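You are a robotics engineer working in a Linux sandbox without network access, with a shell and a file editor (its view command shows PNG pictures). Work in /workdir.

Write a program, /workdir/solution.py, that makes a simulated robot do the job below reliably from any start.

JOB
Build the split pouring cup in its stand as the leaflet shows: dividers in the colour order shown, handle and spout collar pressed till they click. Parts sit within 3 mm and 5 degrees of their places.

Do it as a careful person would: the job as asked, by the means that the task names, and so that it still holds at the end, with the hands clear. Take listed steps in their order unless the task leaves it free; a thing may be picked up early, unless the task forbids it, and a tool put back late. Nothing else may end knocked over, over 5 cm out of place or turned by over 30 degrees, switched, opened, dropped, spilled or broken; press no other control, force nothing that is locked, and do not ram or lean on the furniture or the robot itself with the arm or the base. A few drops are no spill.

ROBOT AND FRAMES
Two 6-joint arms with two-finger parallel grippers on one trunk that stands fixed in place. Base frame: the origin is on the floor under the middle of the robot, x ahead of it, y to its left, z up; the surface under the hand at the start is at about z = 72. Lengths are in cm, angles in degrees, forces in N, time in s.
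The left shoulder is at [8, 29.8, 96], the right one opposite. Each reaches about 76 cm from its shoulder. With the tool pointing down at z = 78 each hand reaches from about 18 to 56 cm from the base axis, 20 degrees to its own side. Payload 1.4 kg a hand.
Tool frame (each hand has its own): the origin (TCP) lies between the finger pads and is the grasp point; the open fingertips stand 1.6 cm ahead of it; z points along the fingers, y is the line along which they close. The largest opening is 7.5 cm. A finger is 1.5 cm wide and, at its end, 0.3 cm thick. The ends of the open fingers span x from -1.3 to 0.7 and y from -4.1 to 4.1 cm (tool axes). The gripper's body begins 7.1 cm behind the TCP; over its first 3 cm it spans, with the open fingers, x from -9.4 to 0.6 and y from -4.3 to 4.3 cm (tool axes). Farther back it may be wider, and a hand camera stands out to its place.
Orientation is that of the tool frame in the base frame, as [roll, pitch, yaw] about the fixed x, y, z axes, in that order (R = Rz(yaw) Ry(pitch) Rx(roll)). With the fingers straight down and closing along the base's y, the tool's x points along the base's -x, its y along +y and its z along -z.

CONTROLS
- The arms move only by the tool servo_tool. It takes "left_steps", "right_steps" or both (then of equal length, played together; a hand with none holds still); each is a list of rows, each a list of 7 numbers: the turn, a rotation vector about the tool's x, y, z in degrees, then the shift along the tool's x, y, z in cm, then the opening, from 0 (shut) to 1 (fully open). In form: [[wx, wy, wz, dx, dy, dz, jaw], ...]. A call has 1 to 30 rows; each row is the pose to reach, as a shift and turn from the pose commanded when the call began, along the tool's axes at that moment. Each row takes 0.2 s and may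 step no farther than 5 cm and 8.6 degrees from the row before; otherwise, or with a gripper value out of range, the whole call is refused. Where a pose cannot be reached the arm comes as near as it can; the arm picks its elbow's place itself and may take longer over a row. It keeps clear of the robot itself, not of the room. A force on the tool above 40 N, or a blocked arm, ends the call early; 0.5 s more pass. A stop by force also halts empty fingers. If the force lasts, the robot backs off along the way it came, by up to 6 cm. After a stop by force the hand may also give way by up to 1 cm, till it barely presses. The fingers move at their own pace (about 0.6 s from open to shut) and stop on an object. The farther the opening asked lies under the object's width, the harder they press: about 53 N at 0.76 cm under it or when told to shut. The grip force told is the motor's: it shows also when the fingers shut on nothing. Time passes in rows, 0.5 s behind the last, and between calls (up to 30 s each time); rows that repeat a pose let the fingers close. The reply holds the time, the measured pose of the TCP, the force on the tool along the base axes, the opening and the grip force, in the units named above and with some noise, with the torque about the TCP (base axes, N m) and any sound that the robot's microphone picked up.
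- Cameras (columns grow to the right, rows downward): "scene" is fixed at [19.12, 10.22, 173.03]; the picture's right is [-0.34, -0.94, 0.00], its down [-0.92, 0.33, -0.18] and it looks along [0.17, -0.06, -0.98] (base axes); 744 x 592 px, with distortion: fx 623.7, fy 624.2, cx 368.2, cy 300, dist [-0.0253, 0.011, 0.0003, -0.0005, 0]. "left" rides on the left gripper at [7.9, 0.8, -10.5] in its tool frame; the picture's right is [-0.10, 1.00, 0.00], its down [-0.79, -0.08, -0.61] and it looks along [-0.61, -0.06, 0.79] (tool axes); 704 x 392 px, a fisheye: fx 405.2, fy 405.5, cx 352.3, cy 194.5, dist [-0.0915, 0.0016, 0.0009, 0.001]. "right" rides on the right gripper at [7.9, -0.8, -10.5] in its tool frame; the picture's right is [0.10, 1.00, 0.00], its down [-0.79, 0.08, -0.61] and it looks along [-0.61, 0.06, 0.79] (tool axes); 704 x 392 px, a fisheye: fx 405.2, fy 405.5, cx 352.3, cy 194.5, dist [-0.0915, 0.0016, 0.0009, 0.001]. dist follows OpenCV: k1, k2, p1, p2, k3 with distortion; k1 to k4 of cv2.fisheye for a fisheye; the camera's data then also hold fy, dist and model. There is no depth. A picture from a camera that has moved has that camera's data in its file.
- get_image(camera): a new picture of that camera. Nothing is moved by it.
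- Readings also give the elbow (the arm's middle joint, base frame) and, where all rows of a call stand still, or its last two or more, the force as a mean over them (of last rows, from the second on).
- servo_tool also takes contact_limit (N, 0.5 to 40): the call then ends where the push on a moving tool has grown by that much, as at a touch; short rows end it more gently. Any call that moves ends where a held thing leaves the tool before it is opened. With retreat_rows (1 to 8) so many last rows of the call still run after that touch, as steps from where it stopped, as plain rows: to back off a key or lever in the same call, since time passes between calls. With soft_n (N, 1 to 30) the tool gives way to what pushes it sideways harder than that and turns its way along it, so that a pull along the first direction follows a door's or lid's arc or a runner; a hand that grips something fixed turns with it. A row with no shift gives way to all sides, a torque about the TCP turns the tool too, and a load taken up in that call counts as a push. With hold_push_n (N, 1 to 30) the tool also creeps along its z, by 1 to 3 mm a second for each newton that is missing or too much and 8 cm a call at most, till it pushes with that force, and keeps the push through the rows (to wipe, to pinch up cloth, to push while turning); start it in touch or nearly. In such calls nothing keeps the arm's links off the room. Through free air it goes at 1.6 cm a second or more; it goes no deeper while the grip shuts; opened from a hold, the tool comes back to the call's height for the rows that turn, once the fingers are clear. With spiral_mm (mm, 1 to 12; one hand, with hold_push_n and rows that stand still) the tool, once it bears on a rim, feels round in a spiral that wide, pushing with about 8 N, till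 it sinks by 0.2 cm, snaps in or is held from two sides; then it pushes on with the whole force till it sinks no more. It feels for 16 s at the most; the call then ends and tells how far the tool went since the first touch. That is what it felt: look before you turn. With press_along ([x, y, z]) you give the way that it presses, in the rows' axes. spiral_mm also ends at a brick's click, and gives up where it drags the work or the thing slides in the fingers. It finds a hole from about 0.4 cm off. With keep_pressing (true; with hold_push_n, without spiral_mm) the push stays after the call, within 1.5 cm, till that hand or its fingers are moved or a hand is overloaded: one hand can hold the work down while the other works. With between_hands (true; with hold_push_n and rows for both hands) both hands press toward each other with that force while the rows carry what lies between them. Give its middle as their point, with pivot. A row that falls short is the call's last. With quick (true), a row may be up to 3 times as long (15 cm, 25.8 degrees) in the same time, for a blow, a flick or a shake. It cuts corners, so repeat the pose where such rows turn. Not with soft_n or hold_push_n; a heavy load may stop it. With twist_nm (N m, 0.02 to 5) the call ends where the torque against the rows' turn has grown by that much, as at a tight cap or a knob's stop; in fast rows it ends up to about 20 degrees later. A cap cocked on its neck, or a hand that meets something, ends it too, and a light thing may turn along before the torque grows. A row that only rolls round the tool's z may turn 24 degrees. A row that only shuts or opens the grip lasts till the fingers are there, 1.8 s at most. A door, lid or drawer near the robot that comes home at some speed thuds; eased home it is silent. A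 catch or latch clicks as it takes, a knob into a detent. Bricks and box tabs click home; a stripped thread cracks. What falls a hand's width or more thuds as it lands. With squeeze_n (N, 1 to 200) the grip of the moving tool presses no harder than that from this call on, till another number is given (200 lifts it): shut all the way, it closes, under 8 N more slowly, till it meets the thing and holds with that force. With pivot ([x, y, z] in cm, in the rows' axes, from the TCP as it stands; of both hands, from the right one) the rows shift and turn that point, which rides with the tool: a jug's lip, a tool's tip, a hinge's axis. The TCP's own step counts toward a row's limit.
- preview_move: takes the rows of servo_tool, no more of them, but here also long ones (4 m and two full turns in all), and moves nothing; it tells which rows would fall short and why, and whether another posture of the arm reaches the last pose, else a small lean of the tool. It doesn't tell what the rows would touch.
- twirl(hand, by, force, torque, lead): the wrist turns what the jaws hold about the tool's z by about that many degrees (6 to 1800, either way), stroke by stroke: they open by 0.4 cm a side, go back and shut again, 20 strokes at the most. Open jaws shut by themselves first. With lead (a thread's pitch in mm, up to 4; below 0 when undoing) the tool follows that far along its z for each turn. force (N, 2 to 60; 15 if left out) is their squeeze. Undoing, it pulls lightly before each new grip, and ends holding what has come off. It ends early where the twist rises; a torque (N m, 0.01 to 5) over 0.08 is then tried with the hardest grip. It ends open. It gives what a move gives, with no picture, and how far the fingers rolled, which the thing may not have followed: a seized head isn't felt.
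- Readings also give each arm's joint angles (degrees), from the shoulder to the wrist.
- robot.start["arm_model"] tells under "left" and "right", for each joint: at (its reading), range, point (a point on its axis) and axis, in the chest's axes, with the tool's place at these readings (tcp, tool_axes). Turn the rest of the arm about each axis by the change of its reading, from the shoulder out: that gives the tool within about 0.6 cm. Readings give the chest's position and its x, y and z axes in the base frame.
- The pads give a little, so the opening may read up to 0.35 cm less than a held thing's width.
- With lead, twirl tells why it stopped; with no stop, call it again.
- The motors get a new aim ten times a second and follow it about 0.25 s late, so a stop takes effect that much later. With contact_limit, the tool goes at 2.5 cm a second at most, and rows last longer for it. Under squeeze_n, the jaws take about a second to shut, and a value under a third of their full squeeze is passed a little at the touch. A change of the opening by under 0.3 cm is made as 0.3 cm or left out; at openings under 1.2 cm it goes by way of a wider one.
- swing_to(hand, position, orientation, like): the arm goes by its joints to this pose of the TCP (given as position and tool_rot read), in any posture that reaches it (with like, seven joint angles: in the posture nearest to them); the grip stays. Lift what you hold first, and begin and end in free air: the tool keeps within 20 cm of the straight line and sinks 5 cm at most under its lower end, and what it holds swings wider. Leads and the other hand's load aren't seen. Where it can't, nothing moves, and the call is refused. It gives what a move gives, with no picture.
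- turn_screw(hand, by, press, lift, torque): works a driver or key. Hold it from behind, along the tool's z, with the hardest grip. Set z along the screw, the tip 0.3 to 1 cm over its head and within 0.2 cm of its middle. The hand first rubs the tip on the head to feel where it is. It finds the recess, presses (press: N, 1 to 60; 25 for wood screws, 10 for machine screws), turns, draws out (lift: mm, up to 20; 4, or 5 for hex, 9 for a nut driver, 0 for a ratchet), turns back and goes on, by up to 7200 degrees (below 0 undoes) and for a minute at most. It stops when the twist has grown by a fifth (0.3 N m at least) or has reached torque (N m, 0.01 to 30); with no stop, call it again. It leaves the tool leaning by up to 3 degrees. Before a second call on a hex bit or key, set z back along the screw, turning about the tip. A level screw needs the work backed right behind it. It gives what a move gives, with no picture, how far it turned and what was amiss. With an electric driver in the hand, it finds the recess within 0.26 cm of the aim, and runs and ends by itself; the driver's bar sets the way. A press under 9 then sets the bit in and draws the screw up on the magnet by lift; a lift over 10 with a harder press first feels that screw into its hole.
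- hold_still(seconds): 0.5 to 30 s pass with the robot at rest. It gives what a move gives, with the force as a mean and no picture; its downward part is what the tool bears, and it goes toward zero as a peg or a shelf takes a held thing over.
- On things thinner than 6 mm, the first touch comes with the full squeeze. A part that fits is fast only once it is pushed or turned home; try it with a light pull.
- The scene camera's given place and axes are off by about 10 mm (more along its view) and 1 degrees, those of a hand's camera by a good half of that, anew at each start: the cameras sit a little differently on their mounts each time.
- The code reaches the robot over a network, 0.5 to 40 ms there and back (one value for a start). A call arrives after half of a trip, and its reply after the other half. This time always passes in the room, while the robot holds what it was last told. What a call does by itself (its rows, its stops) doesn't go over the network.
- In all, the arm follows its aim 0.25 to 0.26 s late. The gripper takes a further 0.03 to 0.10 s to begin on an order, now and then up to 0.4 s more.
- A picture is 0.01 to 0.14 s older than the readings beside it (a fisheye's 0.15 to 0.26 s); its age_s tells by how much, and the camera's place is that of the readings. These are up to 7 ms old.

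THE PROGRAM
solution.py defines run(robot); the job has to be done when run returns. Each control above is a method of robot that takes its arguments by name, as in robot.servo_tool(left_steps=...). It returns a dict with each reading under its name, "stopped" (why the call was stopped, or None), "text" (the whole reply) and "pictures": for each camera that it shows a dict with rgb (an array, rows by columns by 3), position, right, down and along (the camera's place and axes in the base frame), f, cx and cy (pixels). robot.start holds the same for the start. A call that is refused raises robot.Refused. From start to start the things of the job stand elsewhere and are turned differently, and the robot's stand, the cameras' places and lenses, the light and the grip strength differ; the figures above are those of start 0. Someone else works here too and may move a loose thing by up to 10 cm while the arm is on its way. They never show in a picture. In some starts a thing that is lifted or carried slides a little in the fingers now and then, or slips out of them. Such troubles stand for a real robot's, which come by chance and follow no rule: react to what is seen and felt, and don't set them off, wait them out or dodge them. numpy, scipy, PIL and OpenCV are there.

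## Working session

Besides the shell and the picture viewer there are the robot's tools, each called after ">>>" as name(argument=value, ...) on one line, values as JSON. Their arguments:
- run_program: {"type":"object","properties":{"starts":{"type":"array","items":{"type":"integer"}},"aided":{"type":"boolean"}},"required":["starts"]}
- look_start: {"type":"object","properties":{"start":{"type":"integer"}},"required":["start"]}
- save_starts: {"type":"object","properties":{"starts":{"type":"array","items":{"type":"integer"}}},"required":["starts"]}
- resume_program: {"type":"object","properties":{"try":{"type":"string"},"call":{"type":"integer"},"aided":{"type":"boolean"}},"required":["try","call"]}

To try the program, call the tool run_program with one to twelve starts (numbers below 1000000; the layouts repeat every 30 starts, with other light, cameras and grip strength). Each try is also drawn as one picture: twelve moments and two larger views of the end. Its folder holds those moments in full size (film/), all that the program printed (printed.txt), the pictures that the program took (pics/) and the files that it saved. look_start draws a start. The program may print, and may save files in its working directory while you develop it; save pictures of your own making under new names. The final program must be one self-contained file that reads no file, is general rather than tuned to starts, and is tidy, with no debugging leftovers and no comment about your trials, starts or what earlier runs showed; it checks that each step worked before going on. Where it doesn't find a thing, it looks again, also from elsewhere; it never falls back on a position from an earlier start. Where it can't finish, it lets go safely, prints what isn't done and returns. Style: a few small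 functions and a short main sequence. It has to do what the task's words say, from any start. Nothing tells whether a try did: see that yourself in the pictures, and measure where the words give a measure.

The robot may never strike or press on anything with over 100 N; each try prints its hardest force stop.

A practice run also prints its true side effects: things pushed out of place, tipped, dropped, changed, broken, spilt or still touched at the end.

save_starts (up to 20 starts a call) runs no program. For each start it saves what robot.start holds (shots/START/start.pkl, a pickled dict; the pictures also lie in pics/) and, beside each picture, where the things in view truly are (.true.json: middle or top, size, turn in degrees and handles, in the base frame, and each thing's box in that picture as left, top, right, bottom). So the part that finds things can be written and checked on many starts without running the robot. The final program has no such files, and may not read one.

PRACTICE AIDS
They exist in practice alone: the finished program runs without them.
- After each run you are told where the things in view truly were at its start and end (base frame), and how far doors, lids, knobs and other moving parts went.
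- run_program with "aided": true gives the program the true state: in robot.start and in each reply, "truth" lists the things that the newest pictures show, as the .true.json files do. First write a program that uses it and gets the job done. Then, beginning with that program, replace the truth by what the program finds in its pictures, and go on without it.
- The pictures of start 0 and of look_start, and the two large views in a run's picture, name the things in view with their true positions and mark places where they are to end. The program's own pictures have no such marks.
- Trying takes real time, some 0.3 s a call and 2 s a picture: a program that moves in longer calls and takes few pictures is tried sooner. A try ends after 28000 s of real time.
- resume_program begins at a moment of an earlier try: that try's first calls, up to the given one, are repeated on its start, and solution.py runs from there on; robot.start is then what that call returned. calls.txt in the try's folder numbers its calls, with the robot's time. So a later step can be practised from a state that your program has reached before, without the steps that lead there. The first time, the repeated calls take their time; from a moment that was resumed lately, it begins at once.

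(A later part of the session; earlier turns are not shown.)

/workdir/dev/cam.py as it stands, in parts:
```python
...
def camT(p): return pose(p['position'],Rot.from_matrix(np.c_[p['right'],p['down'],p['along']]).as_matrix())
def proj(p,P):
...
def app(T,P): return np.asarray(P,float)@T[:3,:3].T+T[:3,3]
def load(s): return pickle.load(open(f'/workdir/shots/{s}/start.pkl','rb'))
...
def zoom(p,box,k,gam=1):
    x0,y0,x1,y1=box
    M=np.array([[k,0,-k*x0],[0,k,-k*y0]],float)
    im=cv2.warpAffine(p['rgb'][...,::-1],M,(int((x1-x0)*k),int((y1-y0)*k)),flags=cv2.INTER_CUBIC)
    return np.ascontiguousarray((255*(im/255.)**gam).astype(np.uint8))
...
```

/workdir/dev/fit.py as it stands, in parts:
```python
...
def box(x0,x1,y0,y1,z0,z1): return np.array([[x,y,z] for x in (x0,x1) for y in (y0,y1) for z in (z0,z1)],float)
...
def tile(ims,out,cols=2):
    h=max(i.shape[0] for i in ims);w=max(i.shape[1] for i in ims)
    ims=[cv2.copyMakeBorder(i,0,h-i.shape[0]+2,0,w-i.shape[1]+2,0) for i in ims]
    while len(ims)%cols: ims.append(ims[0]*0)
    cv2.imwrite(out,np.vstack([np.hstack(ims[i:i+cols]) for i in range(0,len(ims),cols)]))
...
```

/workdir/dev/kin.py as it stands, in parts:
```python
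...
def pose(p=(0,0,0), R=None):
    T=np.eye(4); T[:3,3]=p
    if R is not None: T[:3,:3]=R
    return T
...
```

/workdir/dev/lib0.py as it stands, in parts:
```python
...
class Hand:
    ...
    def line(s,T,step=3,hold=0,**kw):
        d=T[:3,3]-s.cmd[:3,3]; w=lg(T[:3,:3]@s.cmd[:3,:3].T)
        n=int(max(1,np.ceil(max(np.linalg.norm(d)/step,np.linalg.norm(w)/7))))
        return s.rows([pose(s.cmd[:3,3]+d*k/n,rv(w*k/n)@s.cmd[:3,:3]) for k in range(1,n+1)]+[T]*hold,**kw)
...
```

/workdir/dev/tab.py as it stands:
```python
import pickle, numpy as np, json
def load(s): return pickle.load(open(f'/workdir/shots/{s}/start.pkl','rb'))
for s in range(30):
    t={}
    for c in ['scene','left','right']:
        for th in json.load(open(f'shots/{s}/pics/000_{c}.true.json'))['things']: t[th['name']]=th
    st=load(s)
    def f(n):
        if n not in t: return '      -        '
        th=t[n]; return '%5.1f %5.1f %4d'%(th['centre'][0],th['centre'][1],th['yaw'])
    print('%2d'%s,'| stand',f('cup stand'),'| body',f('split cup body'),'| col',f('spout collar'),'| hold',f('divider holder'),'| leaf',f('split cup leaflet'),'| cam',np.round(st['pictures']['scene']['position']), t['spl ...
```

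```bash
cd /workdir; cat dev/lib0.py dev/fit.py; cat solution.py
```

```text
import sys,pickle,os; sys.path.insert(0,'/workdir/dev')
from cam import *
from scipy.optimize import least_squares
np.set_printoptions(precision=2,suppress=True,linewidth=170)
def grip_points(w=7.5,cy=.8):
    P=[]
    for s in (-1,1):
        for z,x0,th in [(1.6,-1,.3),(0,-1.6,.7),(-2,-2.7,1.3),(-3.6,-5,1.8),(-4.8,-9.4,2.3),(-7,-9.4,2.3)]:
            for x in np.linspace(x0,.7,max(2,int((.7-x0)/2)+1)):
                P+=[(x,s*w/2,z),(x,s*(w/2+th),z)]
    P+=[(x,y,z) for x in np.linspace(-9.4,.6,4) for y in (-4.3,0,4.3) for z in (-7,-10)]
    P+=[(8.3+a,cy+b,-11.2+c) for a,c in ((1.7,0),(-1.7,0),(0,1.7),(0,-1.7)) for b in (-1.2,1.2)]+[(x,cy/2,-11) for x in (2,4.5)]
    P+=[(-4.4+3.2*np.cos(a),3.2*np.sin(a),z) for a in np.arange(6)*1.047 for z in (-14,-20)]
    return np.array(P)
def boxdist(P,boxes):
    d=P[:,2]-72
    for T,h in boxes:
        e=np.abs((P-T[:3,3])@T[:3,:3])-h
        d=np.minimum(d,np.linalg.norm(np.maximum(e,0),axis=1)+np.minimum(e.max(1),0))
    return d
def truth(r): return {t['name']:t for t in r['truth']}
def truth_boxes(t):
    B=[]
    for n,th in t.items():
        if 'size' not in th: continue
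        T=pose(th['centre'],rv([0,0,th['yaw']])); h=np.array(th['size'])/2
        if 'leaflet' in n: T=T@pose(R=rv([54,0,0])); h=np.array([21,16.5,.5])
        B.append((T,h))
    return B
class Hand:
    def __init__(s,robot,name):
        s.robot,s.name=robot,name; s.arm=Arm(robot.start,name); s.take(robot.start); s.jaw=1.0
        s.cmd=s.T.copy(); s.X=inv(s.T)@camT(robot.start['pictures'][name]) if name in robot.start['pictures'] else None
        s.log=[]; s.boxes=[]; s.G=grip_points(7.5,.8 if name=='left' else -.8)
        s.lo=np.array([-100,-30,32,-60,20,-114]); s.hi=np.array([100,110,150,76,160,114])
    def take(s,r):
        s.r=r; s.T=pose(r[s.name+'_position'],rpy(r[s.name+'_tool_rot'])); s.q=np.array(r[s.name+'_joint angles'])[J]
    def rows(s,Ts,jaw=None,**kw):
        if jaw is not None: s.jaw=jaw
        for i in range(0,len(Ts),30):
            rows=[]
            for T in Ts[i:i+30]:
                D=inv(s.cmd)@T; rows.append([*map(float,lg(D)),*map(float,D[:3,3]),float(s.jaw)])
            r=s.robot.servo_tool(**{s.name+'_steps':rows},**kw); s.take(r); s.cmd=Ts[i:i+30][-1].copy()
            if r['stopped']: print('STOP',r['stopped']); s.cmd=s.T.copy(); break
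        e=s.err()
        if np.abs(e[:3]).max()>2.5 or np.abs(e[3:]).max()>5: print('RESYNC',e); s.cmd=s.T.copy()
        return r
    def line(s,T,step=3,hold=0,**kw):
        d=T[:3,3]-s.cmd[:3,3]; w=lg(T[:3,:3]@s.cmd[:3,:3].T)
        n=int(max(1,np.ceil(max(np.linalg.norm(d)/step,np.linalg.norm(w)/7))))
        return s.rows([pose(s.cmd[:3,3]+d*k/n,rv(w*k/n)@s.cmd[:3,:3]) for k in range(1,n+1)]+[T]*hold,**kw)
    def joints(s,q,hold=0,**kw):
        q0,_=s.arm.ik(s.cmd,s.q); n=1
        while True:
            Ts=[s.arm.fk(q0+(q-q0)*k/n) for k in range(n+1)]
            if all(np.linalg.norm(a[:3,3]-b[:3,3])<3 and np.linalg.norm(lg(inv(a)@b))<7.5 for a,b in zip(Ts,Ts[1:])): break
            n+=1
        return s.rows(Ts[1:]+Ts[-1:]*hold,**kw)
    def clear(s,q): return boxdist(app(s.arm.fk(q),s.G),s.boxes)
    def travel(s,q):
        def ok(a,b): return min(s.clear(a+(b-a)*k).min() for k in np.linspace(0,1,15))>min(2,s.clear(a).min()-.1,s.clear(b).min()-.1)
        for lift in (0,6,12,20,30):
            d=np.array([0,-lift,lift*.3,0,0,0]); w=[s.q,s.q+d,q+d,q] if lift else [s.q,q]
            if all(ok(a,b) for a,b in zip(w,w[1:])):
                for x in w[1:]: r=s.joints(x)
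                return r
        print('NO PATH')
    def err(s): return np.r_[s.T[:3,3]-s.cmd[:3,3],lg(s.T[:3,:3]@s.cmd[:3,:3].T)]
    def view_q(s,target,frm,dist,roll=0,pix=(0,-0.15),gap=2.5):
        target=np.array(target,float); frm=np.array(frm,float)/np.linalg.norm(frm)
        def f(q):
            T=s.arm.fk(q); C=T@s.X; v=(inv(C)@np.r_[target,1])[:3]; d=C[:3,3]-target
            return np.r_[60*(v[:2]/np.linalg.norm(v)-pix),np.linalg.norm(v)-dist,(d/np.linalg.norm(d)-frm)*15,5*np.minimum(0,s.clear(q)-gap),0.01*(q[5]-roll),0.01*(q[4]-90)]
        az=np.degrees(np.arctan2(target[1]-s.arm.pt[0][1],target[0]-6))*s.arm.ax[0][2]
        r=least_squares(f,[az,30,70,50,90,np.clip(roll,-110,110)],bounds=(s.lo,s.hi),max_nfev=40)
        return r.x
    def pic(s,tag,cam=None):
        r=s.robot.get_image(camera=cam or s.name)
        s.log.append(dict(tag=tag,p=r['pictures'][cam or s.name],truth=r.get('truth'),cmd=s.cmd.copy(),T=s.T.copy(),q=s.q.copy(),r=s.r)); return r
    def save(s): pickle.dump(s.log,open(f'log_{s.name}.pkl','wb'))
import sys; sys.path.insert(0,'/workdir/dev')
from cam import *
from scipy.spatial import ConvexHull
from scipy.optimize import least_squares
np.set_printoptions(precision=2,suppress=True,linewidth=170)
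def box(x0,x1,y0,y1,z0,z1): return np.array([[x,y,z] for x in (x0,x1) for y in (y0,y1) for z in (z0,z1)],float)
def mirx(*S): return [s*[k,1,1] for s in S for k in (1,-1)]
def miry(*S): return [s*[1,k,1] for s in S for k in (1,-1)]
class Shape:
    def __init__(s,solids,step=.4):
        s.solids=[np.array(v,float) for v in solids]; planes=[]; s.ref=[]
        for k,v in enumerate(s.solids):
            h=ConvexHull(v); eq=h.equations
            planes.append(eq[np.unique(eq.round(4)+0,axis=0,return_index=True)[1]])
            for i,nb in enumerate(h.neighbors):
                for c,j in enumerate(nb):
                    if j>i and eq[i,:3]@eq[j,:3]<.985:
                        a,b=np.delete(h.simplices[i],c); n=int(round(np.linalg.norm(v[a]-v[b])/step)) or 1
                        s.ref+=[(k,a,b,(t+.5)/n) for t in range(n)]
        m=max(map(len,planes)); s.planes=np.array([np.vstack([p]+[p[:1]]*(m-len(p))) for p in planes])
        s.update(s.solids)
        u=np.cross(s.D,[.31,.57,.76]); u/=np.linalg.norm(u,axis=1)[:,None]; v=np.cross(s.D,u)
        ins=sum(s.dist(s.P+.03*(np.cos(a)*u+np.sin(a)*v))<1e-6 for a in np.arange(24)*np.pi/12)
        keep=(abs(ins-12)>0)&(ins<22); 
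        s.concave=(ins>12)[keep]
        s.ref=[r for r,k in zip(s.ref,keep) if k]; s.update(s.solids)
    def update(s,solids):
        A=np.array([solids[k][a] for k,a,b,t in s.ref],float);B=np.array([solids[k][b] for k,a,b,t in s.ref],float);t=np.array([r[3] for r in s.ref])[:,None]
        s.P=A+(B-A)*t; s.D=(B-A)/np.linalg.norm(B-A,axis=1)[:,None]
    def dist(s,P): return (np.einsum('nk,spk->nsp',P,s.planes[...,:3])+s.planes[...,3]).max(2).min(1)
    def hides(s,P,eye,grow=-.01):
        a=np.einsum('nk,spk->nsp',P,s.planes[...,:3])+s.planes[...,3]-grow; b=s.planes[...,:3]@eye+s.planes[...,3]-grow
        t=a/np.where(abs(a-b)<1e-9,1e-9,a-b)
        t0=np.where(a>b,t,0).max(2); t1=np.where(a<=b,t,1).min(2)
        return (np.maximum(t0,0)<np.minimum(t1,1)).any(1)
def visible(p,sh,T,occ=()):
    Pc=app(T,sh.P); uv=proj(p,Pc); h,w=p['rgb'].shape[:2]
    ok=(Pc[:,2]>1)&(uv[:,0]>3)&(uv[:,0]<w-4)&(uv[:,1]>3)&(uv[:,1]<h-4)&~sh.hides(sh.P,inv(T)[:3,3])
    for o,To in occ: ok&=~o.hides(app(inv(To),Pc),inv(To)[:3,3],.15)
    if 'mask' in p:
        i=np.clip(uv.round().astype(int),0,[w-1,h-1]); ok&=~p['mask'][i[:,1],i[:,0]]
    return np.flatnonzero(ok)
def normals(p,sh,T,i):
    uv=proj(p,app(T,sh.P[i])); t=proj(p,app(T,sh.P[i]+.01*sh.D[i]))-uv; l=np.linalg.norm(t,axis=1)[:,None]+1e-9; t/=l
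    return uv,t,np.c_[-t[:,1],t[:,0]]
GAM=[1.0]
def smooth(p):
    if 'sm' not in p: p['sm']=cv2.GaussianBlur((p['rgb'].astype(np.float32)/128)**2.2,(0,0),.5)
    return p['sm']
def measure(p,uv,t,n,R):
    s=np.arange(-R-1,R+1.01,.5); g=uv[:,None,None]+s[None,:,None,None]*n[:,None,None]+np.arange(-3,4,1.5)[None,None,:,None]*t[:,None,None]
    g=g.astype(np.float32).reshape(len(uv),-1,2)
    pr=cv2.remap(smooth(p),g[...,0],g[...,1],cv2.INTER_CUBIC,borderMode=cv2.BORDER_REPLICATE).reshape(len(uv),len(s),-1,3).mean(2)
    d=np.linalg.norm(pr[:,2:]-pr[:,:-2],axis=2); s=s[1:-1]; e=d[:,1:-1]*34/(pr[:,2:-2].max(2).clip(0)+.03)**.55
    pk=(d[:,1:-1]>=d[:,:-2])&(d[:,1:-1]>d[:,2:]); sc=np.where(pk,np.sqrt(e)*np.exp(-.5*(s[1:-1]/(.6*R))**2),0)
    j=sc.argmax(1)+1; r=np.arange(len(uv)); a,b,c=d[r,j-1],d[r,j],d[r,j+1]
    off=s[j]+.25*(a-c)/np.minimum(a-2*b+c,-1e-6)
    w=np.clip((e[r,j-1]-.8)/3,0,1)*(sc.max(1)>0)
    return np.where(w>0,off,0),w
def nudge(T,x,c): return pose(c+x[:3],rv(x[3:]))@pose(-c)@T
def refine(p,sh,T,radii=(10,7,5,3,3,2,2),occ=()):
    for R in radii:
        i=visible(p,sh,T,occ); uv,t,n=normals(p,sh,T,i); off,w=measure(p,uv,t,n,R); c=app(T,sh.P[i]).mean(0)
        Jm=np.stack([((proj(p,app(nudge(T,e*.01,c),sh.P[i]))-uv)*n).sum(1)/.01 for e in np.eye(6)],1); x=np.zeros(6)
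        for _ in range(6):
            r=off-Jm@x; W=w/(1+(r/(.2*R))**2)
            x=np.linalg.solve(Jm.T@(Jm*W[:,None])+np.diag([3,3,3,1,1,1.]),Jm.T@(W*off))
        T=nudge(T,x,c)
    return T,float((w*np.exp(-.5*(r/.7)**2)).mean())
def omaps(p,blur):
    k=('om',blur)
    if k not in p:
        sm=cv2.GaussianBlur(p['rgb'].astype(np.float32),(0,0),1); gx=cv2.Sobel(sm,-1,1,0)/8; gy=cv2.Sobel(sm,-1,0,1)/8
        a,b,c=(gx*gx).mean(2),(gx*gy).mean(2),(gy*gy).mean(2); m=np.sqrt(a+c); ang=.5*np.arctan2(2*b,a-c)
        out=[]
        for j in range(12):
            r=(np.clip((m-.8)/3,0,1)*np.cos(ang-j*np.pi/12)**16).astype(np.float32)
            r=cv2.GaussianBlur(cv2.dilate(r,cv2.getStructuringElement(2,(2*blur+1,)*2)),(0,0),blur/2+.5); out.append(r)
        out=np.array(out); p[k]=out-out.mean(0)
    return p[k]
def coarse(p,sh,T,span=60,occ=(),top=4):
    om=omaps(p,3); h,w=om.shape[1:]; pad=span+2; om=np.pad(om,((0,0),(pad,pad),(pad,pad))); i=visible(p,sh,T,occ); i=i[::max(1,len(i)//150)]
    c=app(T,sh.P).mean(0); u=c/np.linalg.norm(c); res=[]
    for ds in (-.08,-.04,0,.04,.08):
        for ro in (-6,-3,0,3,6):
            T1=nudge(T,np.r_[c*ds,u*ro],c); uv,t,n=normals(p,sh,T1,i); b=np.round(np.arctan2(n[:,1],n[:,0])/np.pi*12).astype(int)%12
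            S=0
            for (x,y),k in zip(np.clip(uv.round().astype(int),0,[w-1,h-1])+pad,b): S=S+om[k,y-span:y+span+1:2,x-span:x+span+1:2]
            y,x=np.unravel_index(S.argmax(),S.shape); c0=proj(p,c); a,b=ray(p,[c0,c0+[2*x-span,2*y-span]])
            res.append((S.max()/len(i),pose(R=rv(np.degrees(np.cross(a,b))))@T1))
    res.sort(key=lambda r:-r[0])
    return max((refine(p,sh,T1,occ=occ) for _,T1 in res[:top]),key=lambda r:r[1])
def overlay(p,items,k=3,bx=None,gam=.8,occ=(),size=None,dots=True):
    if bx is None:
        uv=np.vstack([proj(p,app(T,sh.P)) for sh,T in items]); h,w=p['rgb'].shape[:2]
        bx=np.r_[np.maximum(uv.min(0)-12,0),np.minimum(uv.max(0)+12,[w,h])]
    bx=np.array(bx,float)
    if size: k=min(size[0]/(bx[2]-bx[0]),size[1]/(bx[3]-bx[1]))
    im=zoom(p,bx,k,gam)
    for sh,T in items:
        i=visible(p,sh,T,occ)
        if not len(i) or not dots: continue
        uv,t,n=normals(p,sh,T,i); off,w=measure(p,uv,t,n,2)
        for a,tt,ww,o in zip(uv,t,w,off):
            a=(a-bx[:2])*k; col=(0,255,0) if ww>.3 and abs(o)<.8 else (0,0,255)
            cv2.line(im,tuple(np.round((a-tt*2)*16).astype(int)),tuple(np.round((a+tt*2)*16).astype(int)),col,1,cv2.LINE_AA,4)
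    return im
def tile(ims,out,cols=2):
    h=max(i.shape[0] for i in ims);w=max(i.shape[1] for i in ims)
    ims=[cv2.copyMakeBorder(i,0,h-i.shape[0]+2,0,w-i.shape[1]+2,0) for i in ims]
    while len(ims)%cols: ims.append(ims[0]*0)
    cv2.imwrite(out,np.vstack([np.hstack(ims[i:i+cols]) for i in range(0,len(ims),cols)]))
def finger_mask(ps):
    a=np.array([cv2.GaussianBlur(p['rgb'].astype(np.float32),(0,0),1).max(2) for p in ps]); m=(np.percentile(a,60,axis=0)<92).astype(np.uint8)
    m[:110]=0; m=cv2.morphologyEx(m,cv2.MORPH_OPEN,np.ones((5,5),np.uint8)); m=cv2.morphologyEx(m,cv2.MORPH_CLOSE,np.ones((15,15),np.uint8))
    return cv2.dilate(m,np.ones((9,9),np.uint8))>0
def bundle(make,par,free,views,radii=(4,3,3,2,2),verbose=True):
    """views: list of [p,T]; fits the free dimensions and every pose"""
    par=dict(par)
    for R in radii:
        sh=Shape(make(**par)); obs=[]
        for p,T in views:
            i=visible(p,sh,T); uv,t,n=normals(p,sh,T,i); off,w=measure(p,uv,t,n,R); obs.append((i,uv,n,off,w,app(T,sh.P[i]).mean(0)))
        P0=sh.P.copy(); dP=[]
        for f in free:
            sh.update(make(**{**par,f:par[f]+.01})); dP.append(sh.P-P0)
        nv=len(views); rows=[]
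        for k,((p,T),(i,uv,n,off,w,c)) in enumerate(zip(views,obs)):
            Jm=np.zeros((len(i),len(free)+6*nv))
            for j,d in enumerate(dP): Jm[:,j]=((proj(p,app(T,P0[i]+d[i]))-uv)*n).sum(1)/.01
            for j,e in enumerate(np.eye(6)): Jm[:,len(free)+6*k+j]=((proj(p,app(nudge(T,e*.01,c),P0[i]))-uv)*n).sum(1)/.01
            rows.append(Jm)
        Jm=np.vstack(rows); off=np.concatenate([o[3] for o in obs]); w=np.concatenate([o[4] for o in obs]); x=np.zeros(Jm.shape[1])
        for _ in range(8):
            r=off-Jm@x; W=w/(1+(r/(.2*R))**2); H=Jm.T@(Jm*W[:,None])+np.diag([20]*len(free)+[3,3,3,1,1,1.]*nv); x=np.linalg.solve(H,Jm.T@(W*off))
        for j,f in enumerate(free): par[f]+=x[j]
        for k,v in enumerate(views): v[1]=nudge(v[1],x[len(free)+6*k:][:6],obs[k][5])
    sd=np.sqrt(np.diag(inv(H)))*.5
    if verbose: print(' '.join('%s=%.3f(%.3f)'%(f,par[f],sd[j]) for j,f in enumerate(free)),'inl',(w*np.exp(-.5*(r/.7)**2)).mean().round(2))
    return par
def sides(sh,T,i,n):
    """+1 where the shape lies on the +normal side only, -1 on the other, 0 inside"""
    Ti=inv(T); eye=Ti[:3,3]; v=sh.P[i]-eye; m=np.cross(v,sh.D[i]); m/=np.linalg.norm(m,axis=1)[:,None]+1e-9
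    return sh.hides(eye+4*(v+.06*m),eye).astype(int)-sh.hides(eye+4*(v-.06*m),eye)
def measure_pol(p,uv,t,n,R,side):
    s=np.arange(-R-1,R+1.01,.5); g=uv[:,None,None]+s[None,:,None,None]*n[:,None,None]+np.arange(-3,4,1.5)[None,None,:,None]*t[:,None,None]
    g=g.astype(np.float32).reshape(len(uv),-1,2)
    pr=cv2.remap(smooth(p),g[...,0],g[...,1],cv2.INTER_CUBIC,borderMode=cv2.BORDER_REPLICATE).reshape(len(uv),len(s),-1,3).mean(2).mean(2)
    d=-(pr[:,2:]-pr[:,:-2])*side[:,None]; s=s[1:-1]; e=(d[:,1:-1]*58/(pr[:,2:-2].clip(0)+.03)**.55).clip(0)
    pk=(d[:,1:-1]>=d[:,:-2])&(d[:,1:-1]>d[:,2:]); sc=np.where(pk,e*np.exp(-.5*(s[1:-1]/(.6*R))**2),0)
    j=sc.argmax(1)+1; r=np.arange(len(uv)); a,b,c=d[r,j-1],d[r,j],d[r,j+1]
    off=s[j]+.25*(a-c)/np.minimum(a-2*b+c,-1e-6); w=np.clip((e[r,j-1]-3)/5,0,1)*(sc.max(1)>0)
    return np.where(w>0,off,0),w
import sys; sys.path.insert(0,'/workdir/dev')
from lib0 import *
def run(robot):
    t=truth(robot.start)
    L=Hand(robot,'left'); R=Hand(robot,'right'); L.boxes=R.boxes=truth_boxes(t)
    R.joints(np.array([-5,10,95,70,90,0.]))
    q,_=L.arm.ik(tool([58,30,90],0,30),[0,50,60,50,90,0]); L.travel(q)
    q,_=R.arm.ik(tool([33,-25,88],10,5),[0,20,90,60,90,0]); R.travel(q)
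    for H in (L,R):
        for j in (1,.7,.4,.04):
            H.rows([H.cmd]*5,jaw=j); H.pic('own')
        H.rows([H.cmd]*4,jaw=1)
    for roll,j in ((0,1),(45,1),(90,1),(-45,1),(-90,1),(0,.04),(90,.04)):
        q,_=L.arm.ik(tool([42,12,95],-26,10,roll),[20,30,70,60,90,roll]); L.jaw=j; L.joints(q)
        c=app(L.T,[-3,0,-4]); q=R.view_q(c,[-.5,-1,-.05],27,pix=(0,-.15)); R.joints(q,hold=2); L.take(R.r)
        R.pic('side'); R.log[-1]['TL']=L.T.copy(); print(q,R.err())
    L.save(); R.save()
```

```bash
cd /workdir; cat dev/m_body2.py dev/m_fing2.py dev/sheet.py; python3 dev/tab.py; ls runs/006_start26 runs/006_start26/pics | head -60; cat shots/26/pics/000_scene.true.json | head -c 3000
```

```text
import sys; sys.path.insert(0,'dev')
from fit import *
V=pickle.load(open('v/body_views.pkl','rb')); V=[V[i] for i in (0,1,2,4,5)]
for p,T in V: p.pop('sm',0)
def make(a=6,b=2.65,h=8.5,w=.25,sa=1.05,sb=4.05,s0=4.2,s1=6.6,sw=.25,fl=.3,P=1.9,g=.2,rt=.15,rp=.4,rz=7.3,fz=8.1,fx=.35,ft=.08):
    S=mirx(box(a-w,a,-b,b,0,h))+miry(box(-a+w,a-w,b-w,b,0,h))+[box(-a+w,a-w,-b+w,b-w,0,fl)]+mirx(box(sa-sw,sa,-sb,-b,s0,s1))+[box(-sa+sw,sa-sw,-sb,-sb+sw,s0,s1)]
    fl_=np.array([[x,y,z] for x,z in ((g,rz),(g+rt,rz),(fx,fz),(fx+ft,fz)) for y in (b-w-rp,b-w)])
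    for k in range(-2,3): S+=[r+[k*P,0,0] for r in miry(*mirx(box(g,g+rt,b-w-rp,b-w,fl,rz),fl_))]
    return S
par=dict(a=6,b=2.69,h=8.33,w=.26,sa=1.13,sb=3.97,s0=3.85,s1=6.43,sw=.26,fl=.25,P=1.9,g=.2,rt=.15,rp=.4,rz=7.3,fz=8.1,fx=.33,ft=.08)
par=bundle(make,par,['b','h','w','sa','sb','s0','s1','sw','fl','P','g','rt','rp','fz','fx','rz'],V,radii=(3,3,2,2,2,2)); sh=Shape(make(**par),.25)
tile([overlay(p,[(sh,T)],size=(950,700),gam=1.0) for p,T in V[:4]],'v/a.png',2)
import sys; sys.path.insert(0,'dev')
from m_fing import *
# rough points first
pts=[(0,'o',-1,(91,315)),(0,'i',-1,(150,322)),(0,'t',-1,(238,137)),(0,'t',1,(467,120)),(0,'o',1,(637,316)),(3,'o',-1,(213,330)),(3,'i',-1,(311,335)),(3,'t',-1,(340,128)),(3,'t',1,(361,125)),
 (4,'t',-1,(222,142)),(4,'t',1,(455,158)),(4,'o',1,(601,352)),(4,'i',1,(537,362)),(4,'o',-1,(51,343)),(7,'t',-1,(325,147)),(7,'t',1,(349,149)),(7,'o',1,(467,369)),(7,'i',1,(367,374))]
def f(x):
    P=dict(t=np.r_[x[12],.12,1.6],o=np.r_[x[13],x[14],x[15]],i=np.r_[x[13],x[16],x[15]]); r=[]
    for v,k,s,uv in pts:
        p,w,g=views[v]; T=nudge(poses[g],x[:6] if g=='left' else x[6:12],np.zeros(3)); r+=list(proj(p,app(T,(P[k]+[0,w/2,0])*[1,s,1]))-uv)
    return np.r_[r,x[:12]*np.tile([1/.35]*3+[1/.5]*3,2)]
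x=least_squares(f,np.r_[np.zeros(12),.5,.5,2.3,-5.5,.3]); print(x.x,x.fun)
x=x.x; poses['left']=nudge(poses['left'],x[:6],np.zeros(3)); poses['right']=nudge(poses['right'],x[6:12],np.zeros(3))
par.update(xf0=x[12],xf1=x[13],z6=x[15],yo6=x[14],yo5=x[14],yi1=x[16],xb6=-8.6,xb5=-8.5,xb4=-6.2,xb3=-4.2,xb2=-2.6)
side={4:[('t',-1,(418,63)),('o',-1,(406,207))],5:[('t',1,(353,78)),('t',-1,(441,80)),('i',1,(338,180)),('o',-1,(440,204))],6:[('t',-1,(264,66)),('t',1,(386,49)),('o',-1,(240,188)),('i',-1,(268,190))],
 7:[('t',-1,(346,43)),('t',1,(433,75)),('o',-1,(292,191)),('i',-1,(326,192)),('o',1,(434,199))],8:[('t',-1,(292,46)),('t',1,(428,62)),('o',-1,(238,175)),('i',-1,(273,179))],9:[('t',-1,(412,65)),('o',-1,(398,195))],10:[('t',-1,(323,56)),('o',-1,(289,187)),('i',-1,(318,190))]}
P=dict(t=np.r_[x[12],.12,1.6],o=np.r_[x[13],x[14],x[15]],i=np.r_[x[13],x[16],x[15]])
for g,l in side.items():
    p,w,_=[v for v in views if v[2]==g][0]; c=poses[g][:3,3]
    f=lambda y:np.r_[np.concatenate([proj(p,app(nudge(poses[g],y,c),(P[k]+[0,w/2,0])*[1,s,1]))-uv for k,s,uv in l]),y*[1,1,1,.6,.6,.6]]
    y=least_squares(f,np.zeros(6)); poses[g]=nudge(poses[g],y.x,c); print(g,y.x)
nom={}
for h,L in (('left',LL),('right',LR)): nom[h]=inv(camT(L[0]['p']))@L[0]['T']
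views=[views[i] for i in range(len(views))]
free=[k for k in par if k not in('z5',)]
def run(views,poses,par,radii,nom):
    G=list(poses)
    for R in radii:
        rows=[];offs=[];ws=[]; cache={}
        for p,w,g in views:
            if round(w,1) not in cache:
                sh=Shape(fingers(par,w),.25); P0=sh.P.copy(); dP=[]
                for f in free: sh.update(fingers({**par,f:par[f]+.01},w)); dP.append(sh.P-P0)
                sh.update(fingers(par,w)); cache[round(w,1)]=sh,P0,dP
            sh,P0,dP=cache[round(w,1)]; T=poses[g]; i=visible(p,sh,T); uv,t,n=normals(p,sh,T,i); sd=sides(sh,T,i,n); k=(sd!=0)&(sh.P[i,2]>par['z6']+.05); i=i[k];uv=uv[k];t=t[k];n=n[k];sd=sd[k]
            off,ww=measure_pol(p,uv,t,n,R,sd); Jm=np.zeros((len(i),len(free)+6*len(G))); c=T[:3,3]
            for j,d in enumerate(dP): Jm[:,j]=((proj(p,app(T,P0[i]+d[i]))-uv)*n).sum(1)/.01
            for j,e in enumerate(np.eye(6)): Jm[:,len(free)+6*G.index(g)+j]=((proj(p,app(nudge(T,e*.01,c),P0[i]))-uv)*n).sum(1)/.01
            rows.append(Jm);offs.append(off);ws.append(ww)
        Jm=np.vstack(rows);off=np.concatenate(offs);w=np.concatenate(ws); x=np.zeros(Jm.shape[1]); H0=np.diag([60.]*len(free)+[3,3,3,.3,.3,.3]*len(G)); b0=np.zeros(len(x))
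        for g in nom:
            def e(y): D=inv(nom[g]@inv(nudge(poses[g],y,poses[g][:3,3]))); return np.r_[D[:3,3]/.35,lg(D)/.4]
            A=np.stack([(e(u*.01)-e(u*0))/.01 for u in np.eye(6)],1); j=len(free)+6*G.index(g); H0[j:j+6,j:j+6]+=4*A.T@A; b0[j:j+6]-=4*A.T@e(np.zeros(6))
        for _ in range(8):
            r=off-Jm@x; W=w/(1+(r/(.25*R))**2); x=np.linalg.solve(Jm.T@(Jm*W[:,None])+H0,Jm.T@(W*off)+b0)
        for j,f in enumerate(free): par[f]+=x[j]
        for k,g in enumerate(G): poses[g]=nudge(poses[g],x[len(free)+6*k:][:6],poses[g][:3,3])
        print(R,(w*np.exp(-.5*(r/.7)**2)).mean().round(2),end='; ')
    print({k:round(float(v),2) for k,v in par.items()})
if __name__=='__main__':
    run(views,poses,par,(14,12,10,8,6,6,4,4,3,3,3),nom)
    for g in nom: print(g,inv(poses[g])[:3,3],lg(nom[g]@inv(poses[g])))
    tile([overlay(p,[(Shape(fingers(par,w),.2),poses[g])],size=(640,400),gam=.7) for p,w,g in [views[i] for i in (0,3,4,8,9,10,11,12,13)]],'v/a.png',3)
    pickle.dump((par,poses),open('v/fposes.pkl','wb'))
import sys,glob,numpy as np,cv2
def sheet(files,out,cols=2,scale=1,gam=1.0,crop=None):
    ims=[]
    for f in files:
        im=cv2.imread(f)
        if crop: im=im[crop[1]:crop[3],crop[0]:crop[2]]
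        im=cv2.resize(im,None,fx=scale,fy=scale,interpolation=cv2.INTER_CUBIC if scale>1 else cv2.INTER_AREA)
        im=(255*(im/255.)**gam).astype(np.uint8)
        cv2.putText(im,f.split('/')[-1],(3,14),0,0.5,(0,255,255),1); ims.append(im)
    h=max(i.shape[0] for i in ims);w=max(i.shape[1] for i in ims)
    ims=[cv2.copyMakeBorder(i,0,h-i.shape[0],0,w-i.shape[1],0) for i in ims]
    while len(ims)%cols: ims.append(ims[0]*0)
    cv2.imwrite(out,np.vstack([np.hstack(ims[i:i+cols]) for i in range(0,len(ims),cols)]))
if __name__=='__main__':
    import argparse
    a=argparse.ArgumentParser();a.add_argument('f',nargs='+');a.add_argument('-c',type=int,default=2);a.add_argument('-s',type=float,default=1);a.add_argument('-g',type=float,default=1);a.add_argument('-o',default='/workdir/v/a.png');a.add_argument('-k',type=int,nargs=4)
    a=a.parse_args(); sheet(a.f,a.o,a.c,a.s,a.g,a.k)
 0 | stand  45.6  -4.6 -135 | body  63.4  10.3   25 | col  56.5  25.5  103 | hold  38.4  14.5 -135 | leaf  58.9 -21.1 -130 | cam [ 19.  10. 173.] 72.0 []
 1 | stand  52.7   2.5 -135 | body  65.9  11.9  -25 | col  60.7  31.1 -108 | hold  41.0  13.9 -138 | leaf       -         | cam [ 58.  77. 140.] 72.0 []
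 2 | stand  56.2   6.0 -135 | body  69.0  17.6 -135 | col  58.0  27.9  -18 | hold  40.2  12.3 -134 | leaf       -         | cam [ 89. 109. 155.] 72.0 []
 3 | stand  49.1  -8.1 -135 | body  64.2   9.3 -125 | col  56.3  19.7   60 | hold  41.1   2.9 -134 | leaf  60.3 -24.6 -133 | cam [ 57.  70. 141.] 72.0 []
 4 | stand  56.2  -1.1 -135 | body  70.9  18.4   63 | col  56.6  24.1   84 | hold  45.9   4.3 -143 | leaf       -         | cam [ 71.  73. 138.] 72.0 []
 5 | stand  49.1 -15.2 -135 | body  62.8   1.1 -153 | col  61.1  17.8 -114 | hold  41.3   1.7 -141 | leaf  66.0 -26.8 -142 | cam [-19.  12. 135.] 72.0 []
 6 | stand  59.8   2.5 -135 | body  74.5  16.2 -129 | col  62.8  23.4   71 | hold  48.5   6.5 -133 | leaf  74.6 -10.5 -136 | cam [ 83.  97. 155.] 72.0 []
 7 | stand  52.7  -4.6 -135 | body  69.6   8.0 -131 | col  56.6  20.5  -71 | hold  36.2   4.6 -144 | leaf  73.8 -14.4 -135 | cam [ 80.  64. 139.] 72.0 []
 8 | stand  49.1  -8.1 -135 | body  63.0   8.5  -44 | col  55.2  21.2 -140 | hold  39.9   3.4 -159 | leaf       -         | cam [ 27.  29. 203.] 72.0 []
 9 | stand  56.2  -8.1 -135 | body  72.9   5.4 -130 | col  66.1  18.9  103 | hold  45.9   5.1 -124 | leaf       -         | cam [ 68.  71. 136.] 72.0 []
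10 | stand  65.5   9.0  -90 | body  63.8  32.1   30 | col  48.0  39.3   92 | hold  47.1   1.0  -90 | leaf       -         | cam [ 33. -33. 155.] 72.0 []
11 | stand  63.3  -8.1 -135 | body  74.2   0.7  -61 | col  75.9  19.7   82 | hold  43.3  -2.4 -126 | leaf       -         | cam [ 81.  61. 146.] 72.0 []
12 | stand       -         | body  68.2  41.1   40 | col  48.6  34.6 -103 | hold  47.3  11.0  -84 | leaf       -         | cam [ 29. -42. 134.] 72.0 []
13 | stand  52.7  -4.6 -135 | body  69.9   9.5 -136 | col  57.3  17.2  -89 | hold  41.8   1.4 -139 | leaf       -         | cam [ 69.  59. 146.] 72.0 []
14 | stand  52.7  -4.6 -135 | body  67.3  11.8 -136 | col  59.4  22.2 -156 | hold  38.9   2.3 -147 | leaf  71.0 -11.8 -135 | cam [ 86.  65. 127.] 72.0 []
15 | stand  49.1  -1.0 -135 | body  66.9  16.9   52 | col  57.8  27.7 -119 | hold  39.6   9.8 -126 | leaf       -         | cam [ 90.  94. 159.] 72.0 []
16 | stand  52.7   2.5 -135 | body  69.8  14.9   21 | col  63.5  31.6   75 | hold  40.5  10.7 -142 | leaf       -         | cam [ 83.  68. 139.] 72.0 []
17 | stand  59.7   2.5 -135 | body  77.9  18.5 -138 | col  63.7  23.9  -47 | hold  41.9  10.7 -141 | leaf       -         | cam [ 58.  64. 159.] 72.0 []
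18 | stand  52.7  -4.6 -135 | body  61.6  10.3  -23 | col  56.8  26.3 -128 | hold  38.6   2.1 -151 | leaf  63.6 -18.8 -134 | cam [ 70.  81. 123.] 72.0 []
19 | stand  52.7   2.5 -135 | body  63.5  13.4   48 | col  62.8  37.4   64 | hold  40.8   7.4 -129 | leaf  66.9 -11.4 -131 | cam [ 77.  75. 139.] 72.0 []
20 | stand  56.2  -1.1 -135 | body  70.6  16.6   31 | col  60.3  27.0  154 | hold  46.4   8.3 -138 | leaf       -         | cam [ 65.  64. 152.] 72.0 []
21 | stand  52.7 -11.7 -135 | body  64.5   1.3  122 | col  60.6  23.6  108 | hold  42.8   2.9 -135 | leaf       -         | cam [ 78.  65. 140.] 72.0 []
22 | stand  56.2  -8.1 -135 | body  68.9   5.5   20 | col  57.5  15.1  121 | hold  41.3   2.2 -124 | leaf       -         | cam [-18.  -7. 133.] 72.0 []
23 | stand  56.2   6.0 -135 | body  79.6  25.3  -40 | col  60.2  29.6  122 | hold  37.3  12.9 -126 | leaf       -         | cam [ 77. 106. 168.] 72.0 []
24 | stand  56.2  -1.0 -135 | body  75.0  18.0  -27 | col  54.6  25.8   94 | hold  39.2   6.8 -139 | leaf       -         | cam [ 72.  91. 174.] 72.0 []
25 | stand  49.1  -1.0 -135 | body  62.3  11.1  -75 | col  55.1  26.3  -56 | hold  37.6   7.5 -116 | leaf       -         | cam [ 68.  66. 145.] 72.0 []
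26 | stand  49.1  -1.0 -135 | body  62.0  10.5  -80 | col  55.0  25.3   33 | hold  33.2   8.5 -144 | leaf  59.3 -18.1 -134 | cam [ 55.  86. 131.] 72.0 []
27 | stand  52.7  -4.6 -135 | body  69.6   8.2  110 | col  55.8  19.2   85 | hold  38.3   4.5 -143 | leaf       -         | cam [ 43.  77. 134.] 72.0 []
28 | stand  56.2  -8.1 -135 | body  68.5   2.3   40 | col  64.5  16.6    5 | hold  46.1  -1.2 -128 | leaf  70.3 -20.1 -135 | cam [ 68.  67. 135.] 72.0 []
29 | stand  52.7  -4.6 -135 | body  69.7  12.8   86 | col  57.1  20.9 -128 | hold  43.0   2.5 -131 | leaf       -         | cam [ 72.  98. 154.] 72.0 []
runs/006_start26:
calls.txt
film
film.png
fric.pkl
log_left.pkl
pics
printed.txt
solution.py

runs/006_start26/pics:
000_left.json
000_left.png
000_right.json
000_right.png
000_scene.json
000_scene.png
005_left.json
005_left.png
011_left.json
011_left.png
017_left.json
017_left.png
021_left.json
021_left.png
028_left.json
028_left.png
035_left.json
035_left.png
041_left.json
041_left.png
045_left.json
045_left.png
049_left.json
049_left.png
055_left.json
055_left.png
059_left.json
059_left.png
065_left.json
065_left.png
069_left.json
069_left.png
075_left.json
075_left.png
081_left.json
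081_left.png
084_left.json
084_left.png
090_left.json
090_left.png
096_left.json
096_left.png
101_left.json
101_left.png
105_left.json
105_left.png
{"time_s": 0.0, "things": [{"name": "split cup body", "centre": [62.0, 10.5, 76.2], "size": [12.0, 6.7, 8.5], "yaw": -80.0, "tilt": 0, "foot_top_z": [72.0, 80.5], "box": [126, 352, 197, 475]}, {"name": "blue divider", "centre": [38.2, 12.1, 77.5], "size": [0.3, 4.7, 9.9], "yaw": -144.0, "tilt": 2, "foot_top_z": [72.6, 82.5], "box": [348, 346, 378, 413]}, {"name": "yellow divider", "centre": [32.4, 7.9, 77.5], "size": [0.3, 4.7, 9.9], "yaw": -144.0, "tilt": 2, "foot_top_z": [72.6, 82.5], "box": [385, 322, 415, 386]}, {"name": "purple divider", "centre": [29.5, 5.7, 77.5], "size": [0.3, 4.7, 9.9], "yaw": -144.0, "tilt": 2, "foot_top_z": [72.6, 82.5], "box": [401, 312, 431, 374]}, {"name": "teal divider", "centre": [41.1, 14.3, 77.5], "size": [0.3, 4.7, 9.9], "yaw": -144.0, "tilt": 2, "foot_top_z": [72.6, 82.5], "box": [328, 358, 358, 427]}, {"name": "red divider", "centre": [35.3, 10.0, 77.5], "size": [0.3, 4.7, 9.9], "yaw": -144.0, "tilt": 2, "foot_top_z": [72.6, 82.5], "box": [367, 334, 396, 398]}, {"name": "cup handle", "centre": [25.8, 2.9, 78.1], "size": [1.6, 5.0, 6.0], "yaw": -144.0, "tilt": 3, "foot_top_z": [75.0, 81.2], "box": [419, 303, 456, 355]}, {"name": "spout collar", "centre": [55.0, 25.3, 73.4], "size": [12.5, 9.0, 2.8], "yaw": 33.0, "tilt": 0, "foot_top_z": [72.0, 74.8], "box": [162, 452, 289, 554]}, {"name": "divider holder", "centre": [33.2, 8.5, 76.1], "size": [23.6, 7.2, 8.2], "yaw": -144.0, "tilt": 0, "foot_top_z": [72.0, 80.2], "box": [310, 311, 467, 453]}, {"name": "cup stand", "centre": [49.1, -1.0, 74.1], "size": [15.2, 8.6, 4.2], "yaw": -135.0, "tilt": 0, "foot_top_z": [72.0, 76.2], "box": [205, 319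, 321, 408]}, {"name": "split cup leaflet", "centre": [59.3, -18.1, 85.3], "size": [42.0, 19.3, 26.5], "yaw": -134.0, "tilt": 0, "foot_top_z": [72.0, 98.5], "box": [9, 114, 316, 409]}, {"name": "yellow painting t-shirt", "centre": [18.7, -33.5, 72.2], "corners": [[46.8, -38.1, 72.2], [28.4, -7.5, 72.3], [-7.3, -43.2, 72.3], [23.3, -61.6, 72.2]], "top_z": 72.8, "own_corners": [[23.3, -61.6, 72.2], [46.8, -38.1, 72.2], [28.4, -7.5, 72.3], [-7.3, -43.2, 72.3]], "lies_open": 1.0, "neck": [4.3, -19.2, 72.2], "box": [294, 199, 491, 329]}]}
```

View /workdir/start0/pics/000_scene.png

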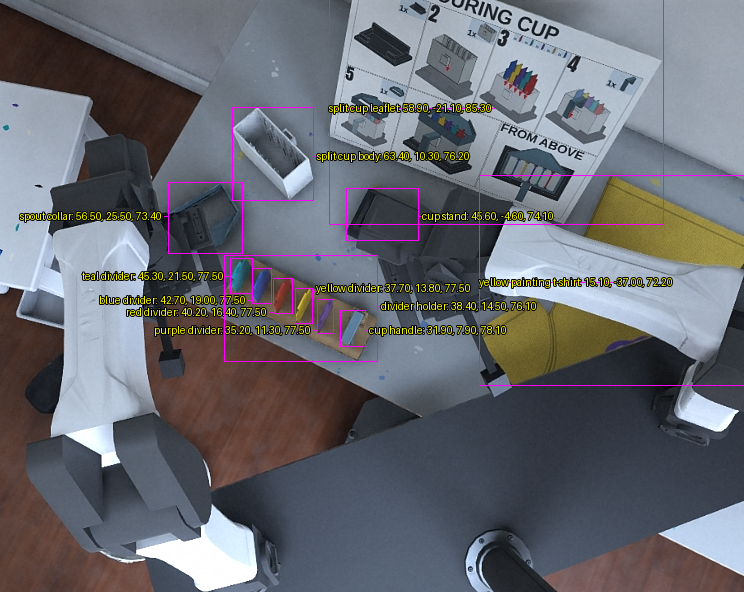

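```bash
cd /workdir; cat > dev/show.py <<'E'
import sys; sys.path.insert(0,'/workdir/dev')
from fit import *
def truthT(th): return pose(th['centre'],rv([0,0,th['yaw']]))
def cropto(L,i,name,size=(950,700),gam=.7,m=20,grid=True):
    e=L[i]; p=e['p']; th={t['name']:t for t in e['truth']}[name]
    h=np.array(th['size'])/2; P=app(inv(camT(p))@truthT(th),box(-h[0],h[0],-h[1],h[1],-h[2],h[2])); uv=proj(p,P)
    H,W=p['rgb'].shape[:2]; bx=np.r_[np.maximum(uv.min(0)-m,0),np.minimum(uv.max(0)+m,[W,H])].round()
    k=min(size[0]/(bx[2]-bx[0]),size[1]/(bx[3]-bx[1])); im=zoom(p,bx,k,gam)
    if grid:
        for x in range(int(bx[0]//20+1)*20,int(bx[2]),20): cv2.line(im,(int((x-bx[0])*k),0),(int((x-bx[0])*k),6),(0,255,255),1); cv2.putText(im,str(x),(int((x-bx[0])*k)-12,18),0,.4,(0,255,255),1)
        for y in range(int(bx[1]//20+1)*20,int(bx[3]),20): cv2.line(im,(0,int((y-bx[1])*k)),(6,int((y-bx[1])*k)),(0,255,255),1); cv2.putText(im,str(y),(8,int((y-bx[1])*k)+4),0,.4,(0,255,255),1)
    return im
if __name__=='__main__':
    L=pickle.load(open(sys.argv[1],'rb')); tile([cropto(L,int(i),sys.argv[2],gam=float(sys.argv[3])) for i in sys.argv[4:]],'/workdir/v/a.png',2)
E
python3 dev/show.py runs/006_start26/log_left.pkl 'spout collar' .6 0 1 2 3
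```

```text
(no output)
```

View /workdir/v/a.png

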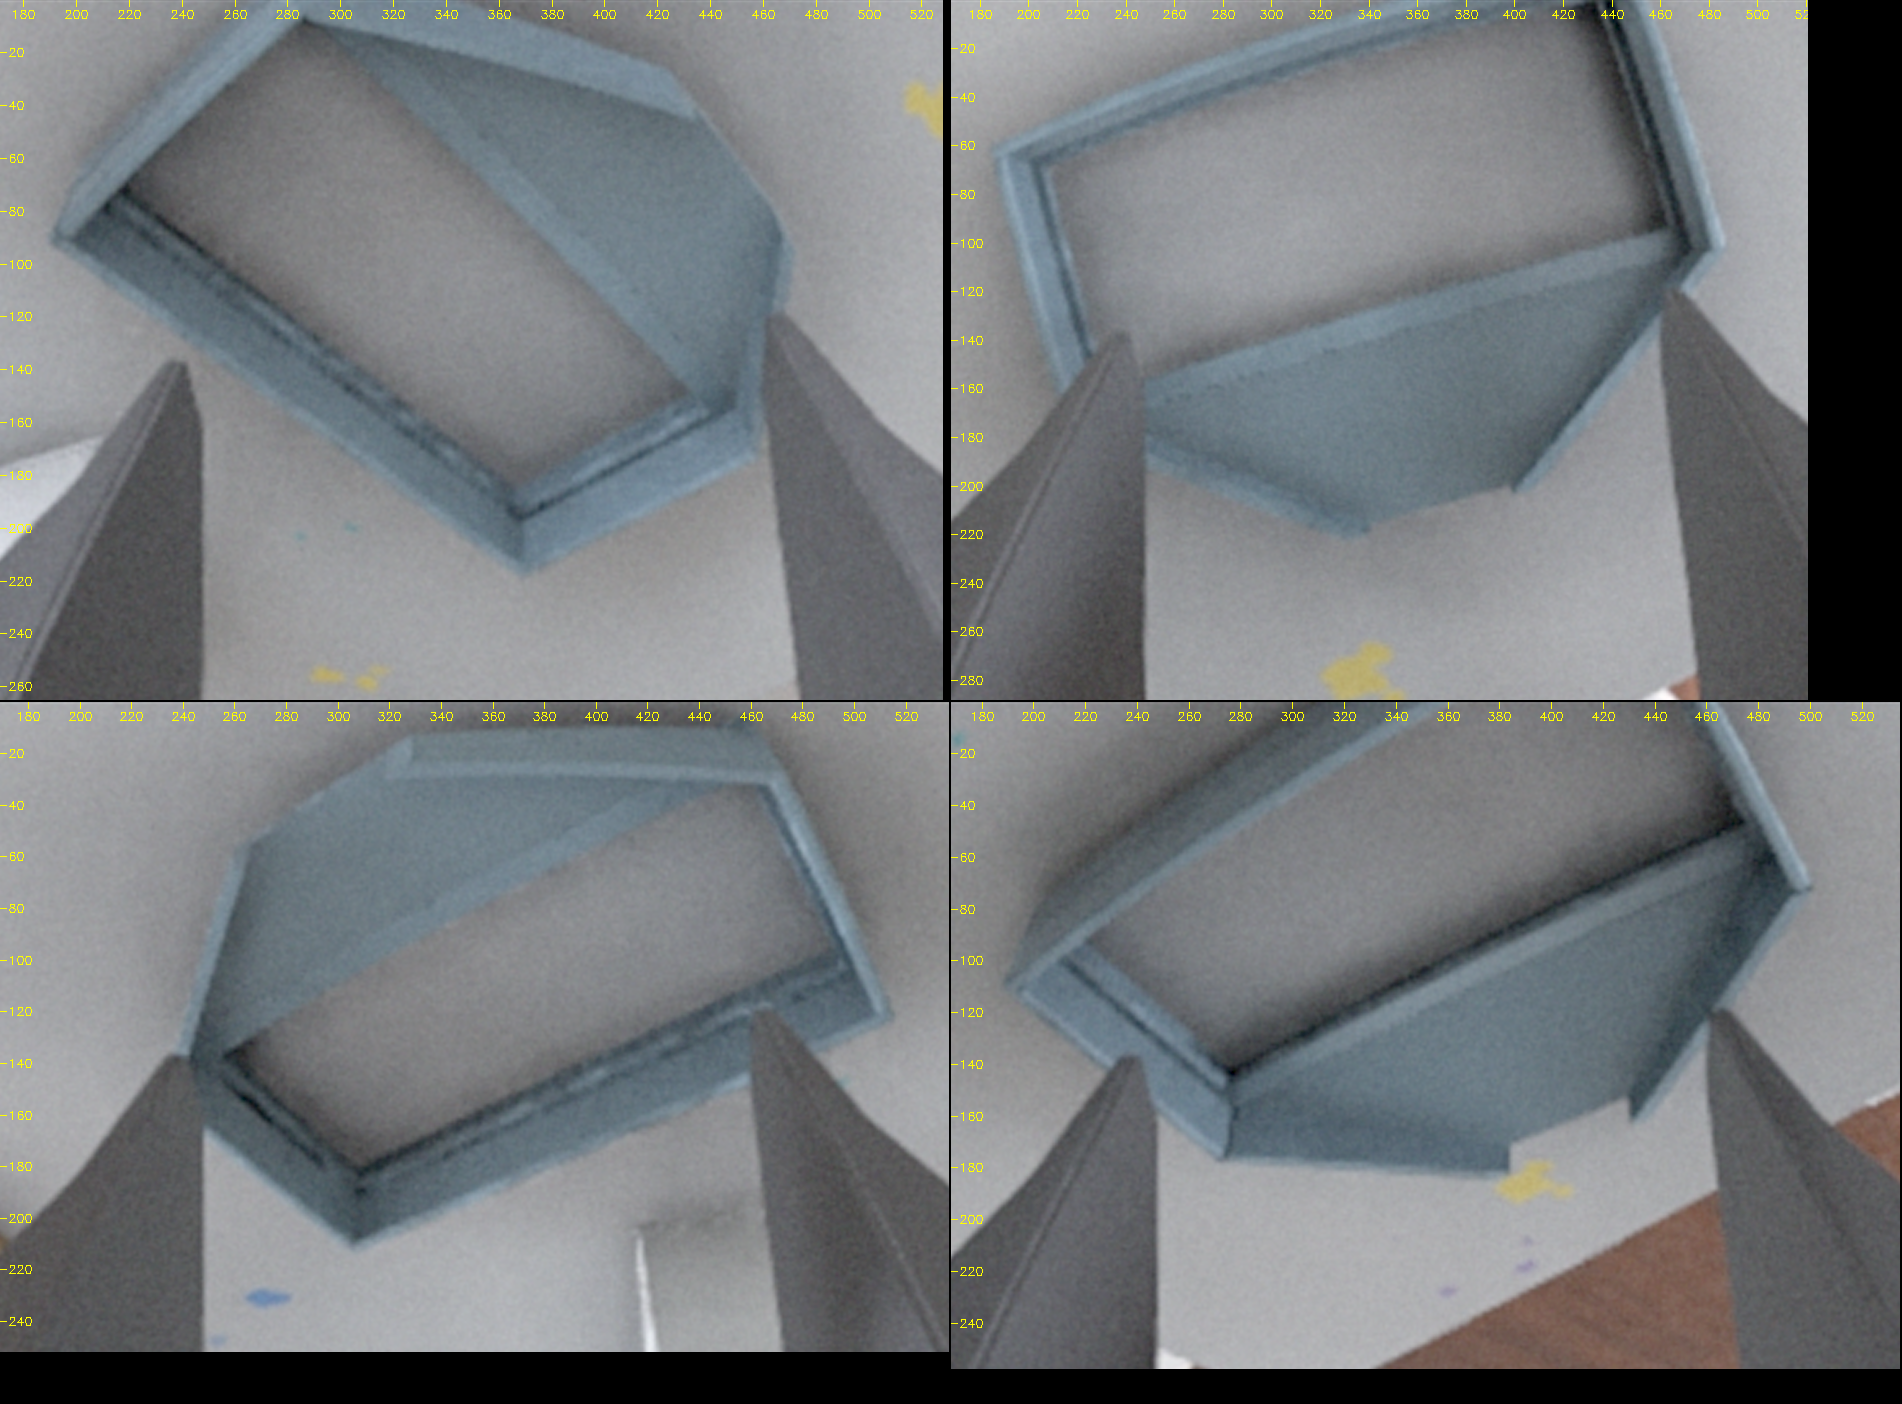

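```bash
cd /workdir; python3 dev/show.py runs/006_start26/log_left.pkl 'cup stand' .5 9 10 11 12; cp v/a.png v/b.png;  python3 dev/show.py runs/006_start26/log_left.pkl 'cup handle' .7 16 17 18 19; cp v/a.png v/c.png; python3 - <<'E'
import sys; sys.path.insert(0,'dev')
from show import *
L=pickle.load(open('runs/006_start26/log_left.pkl','rb'))
tile([zoom(L[i]['p'],(0,0,704,392),1.35,.7) for i in (13,14,15,16,17,19)],'v/a.png',2)
E
```

```text
(no output)
```

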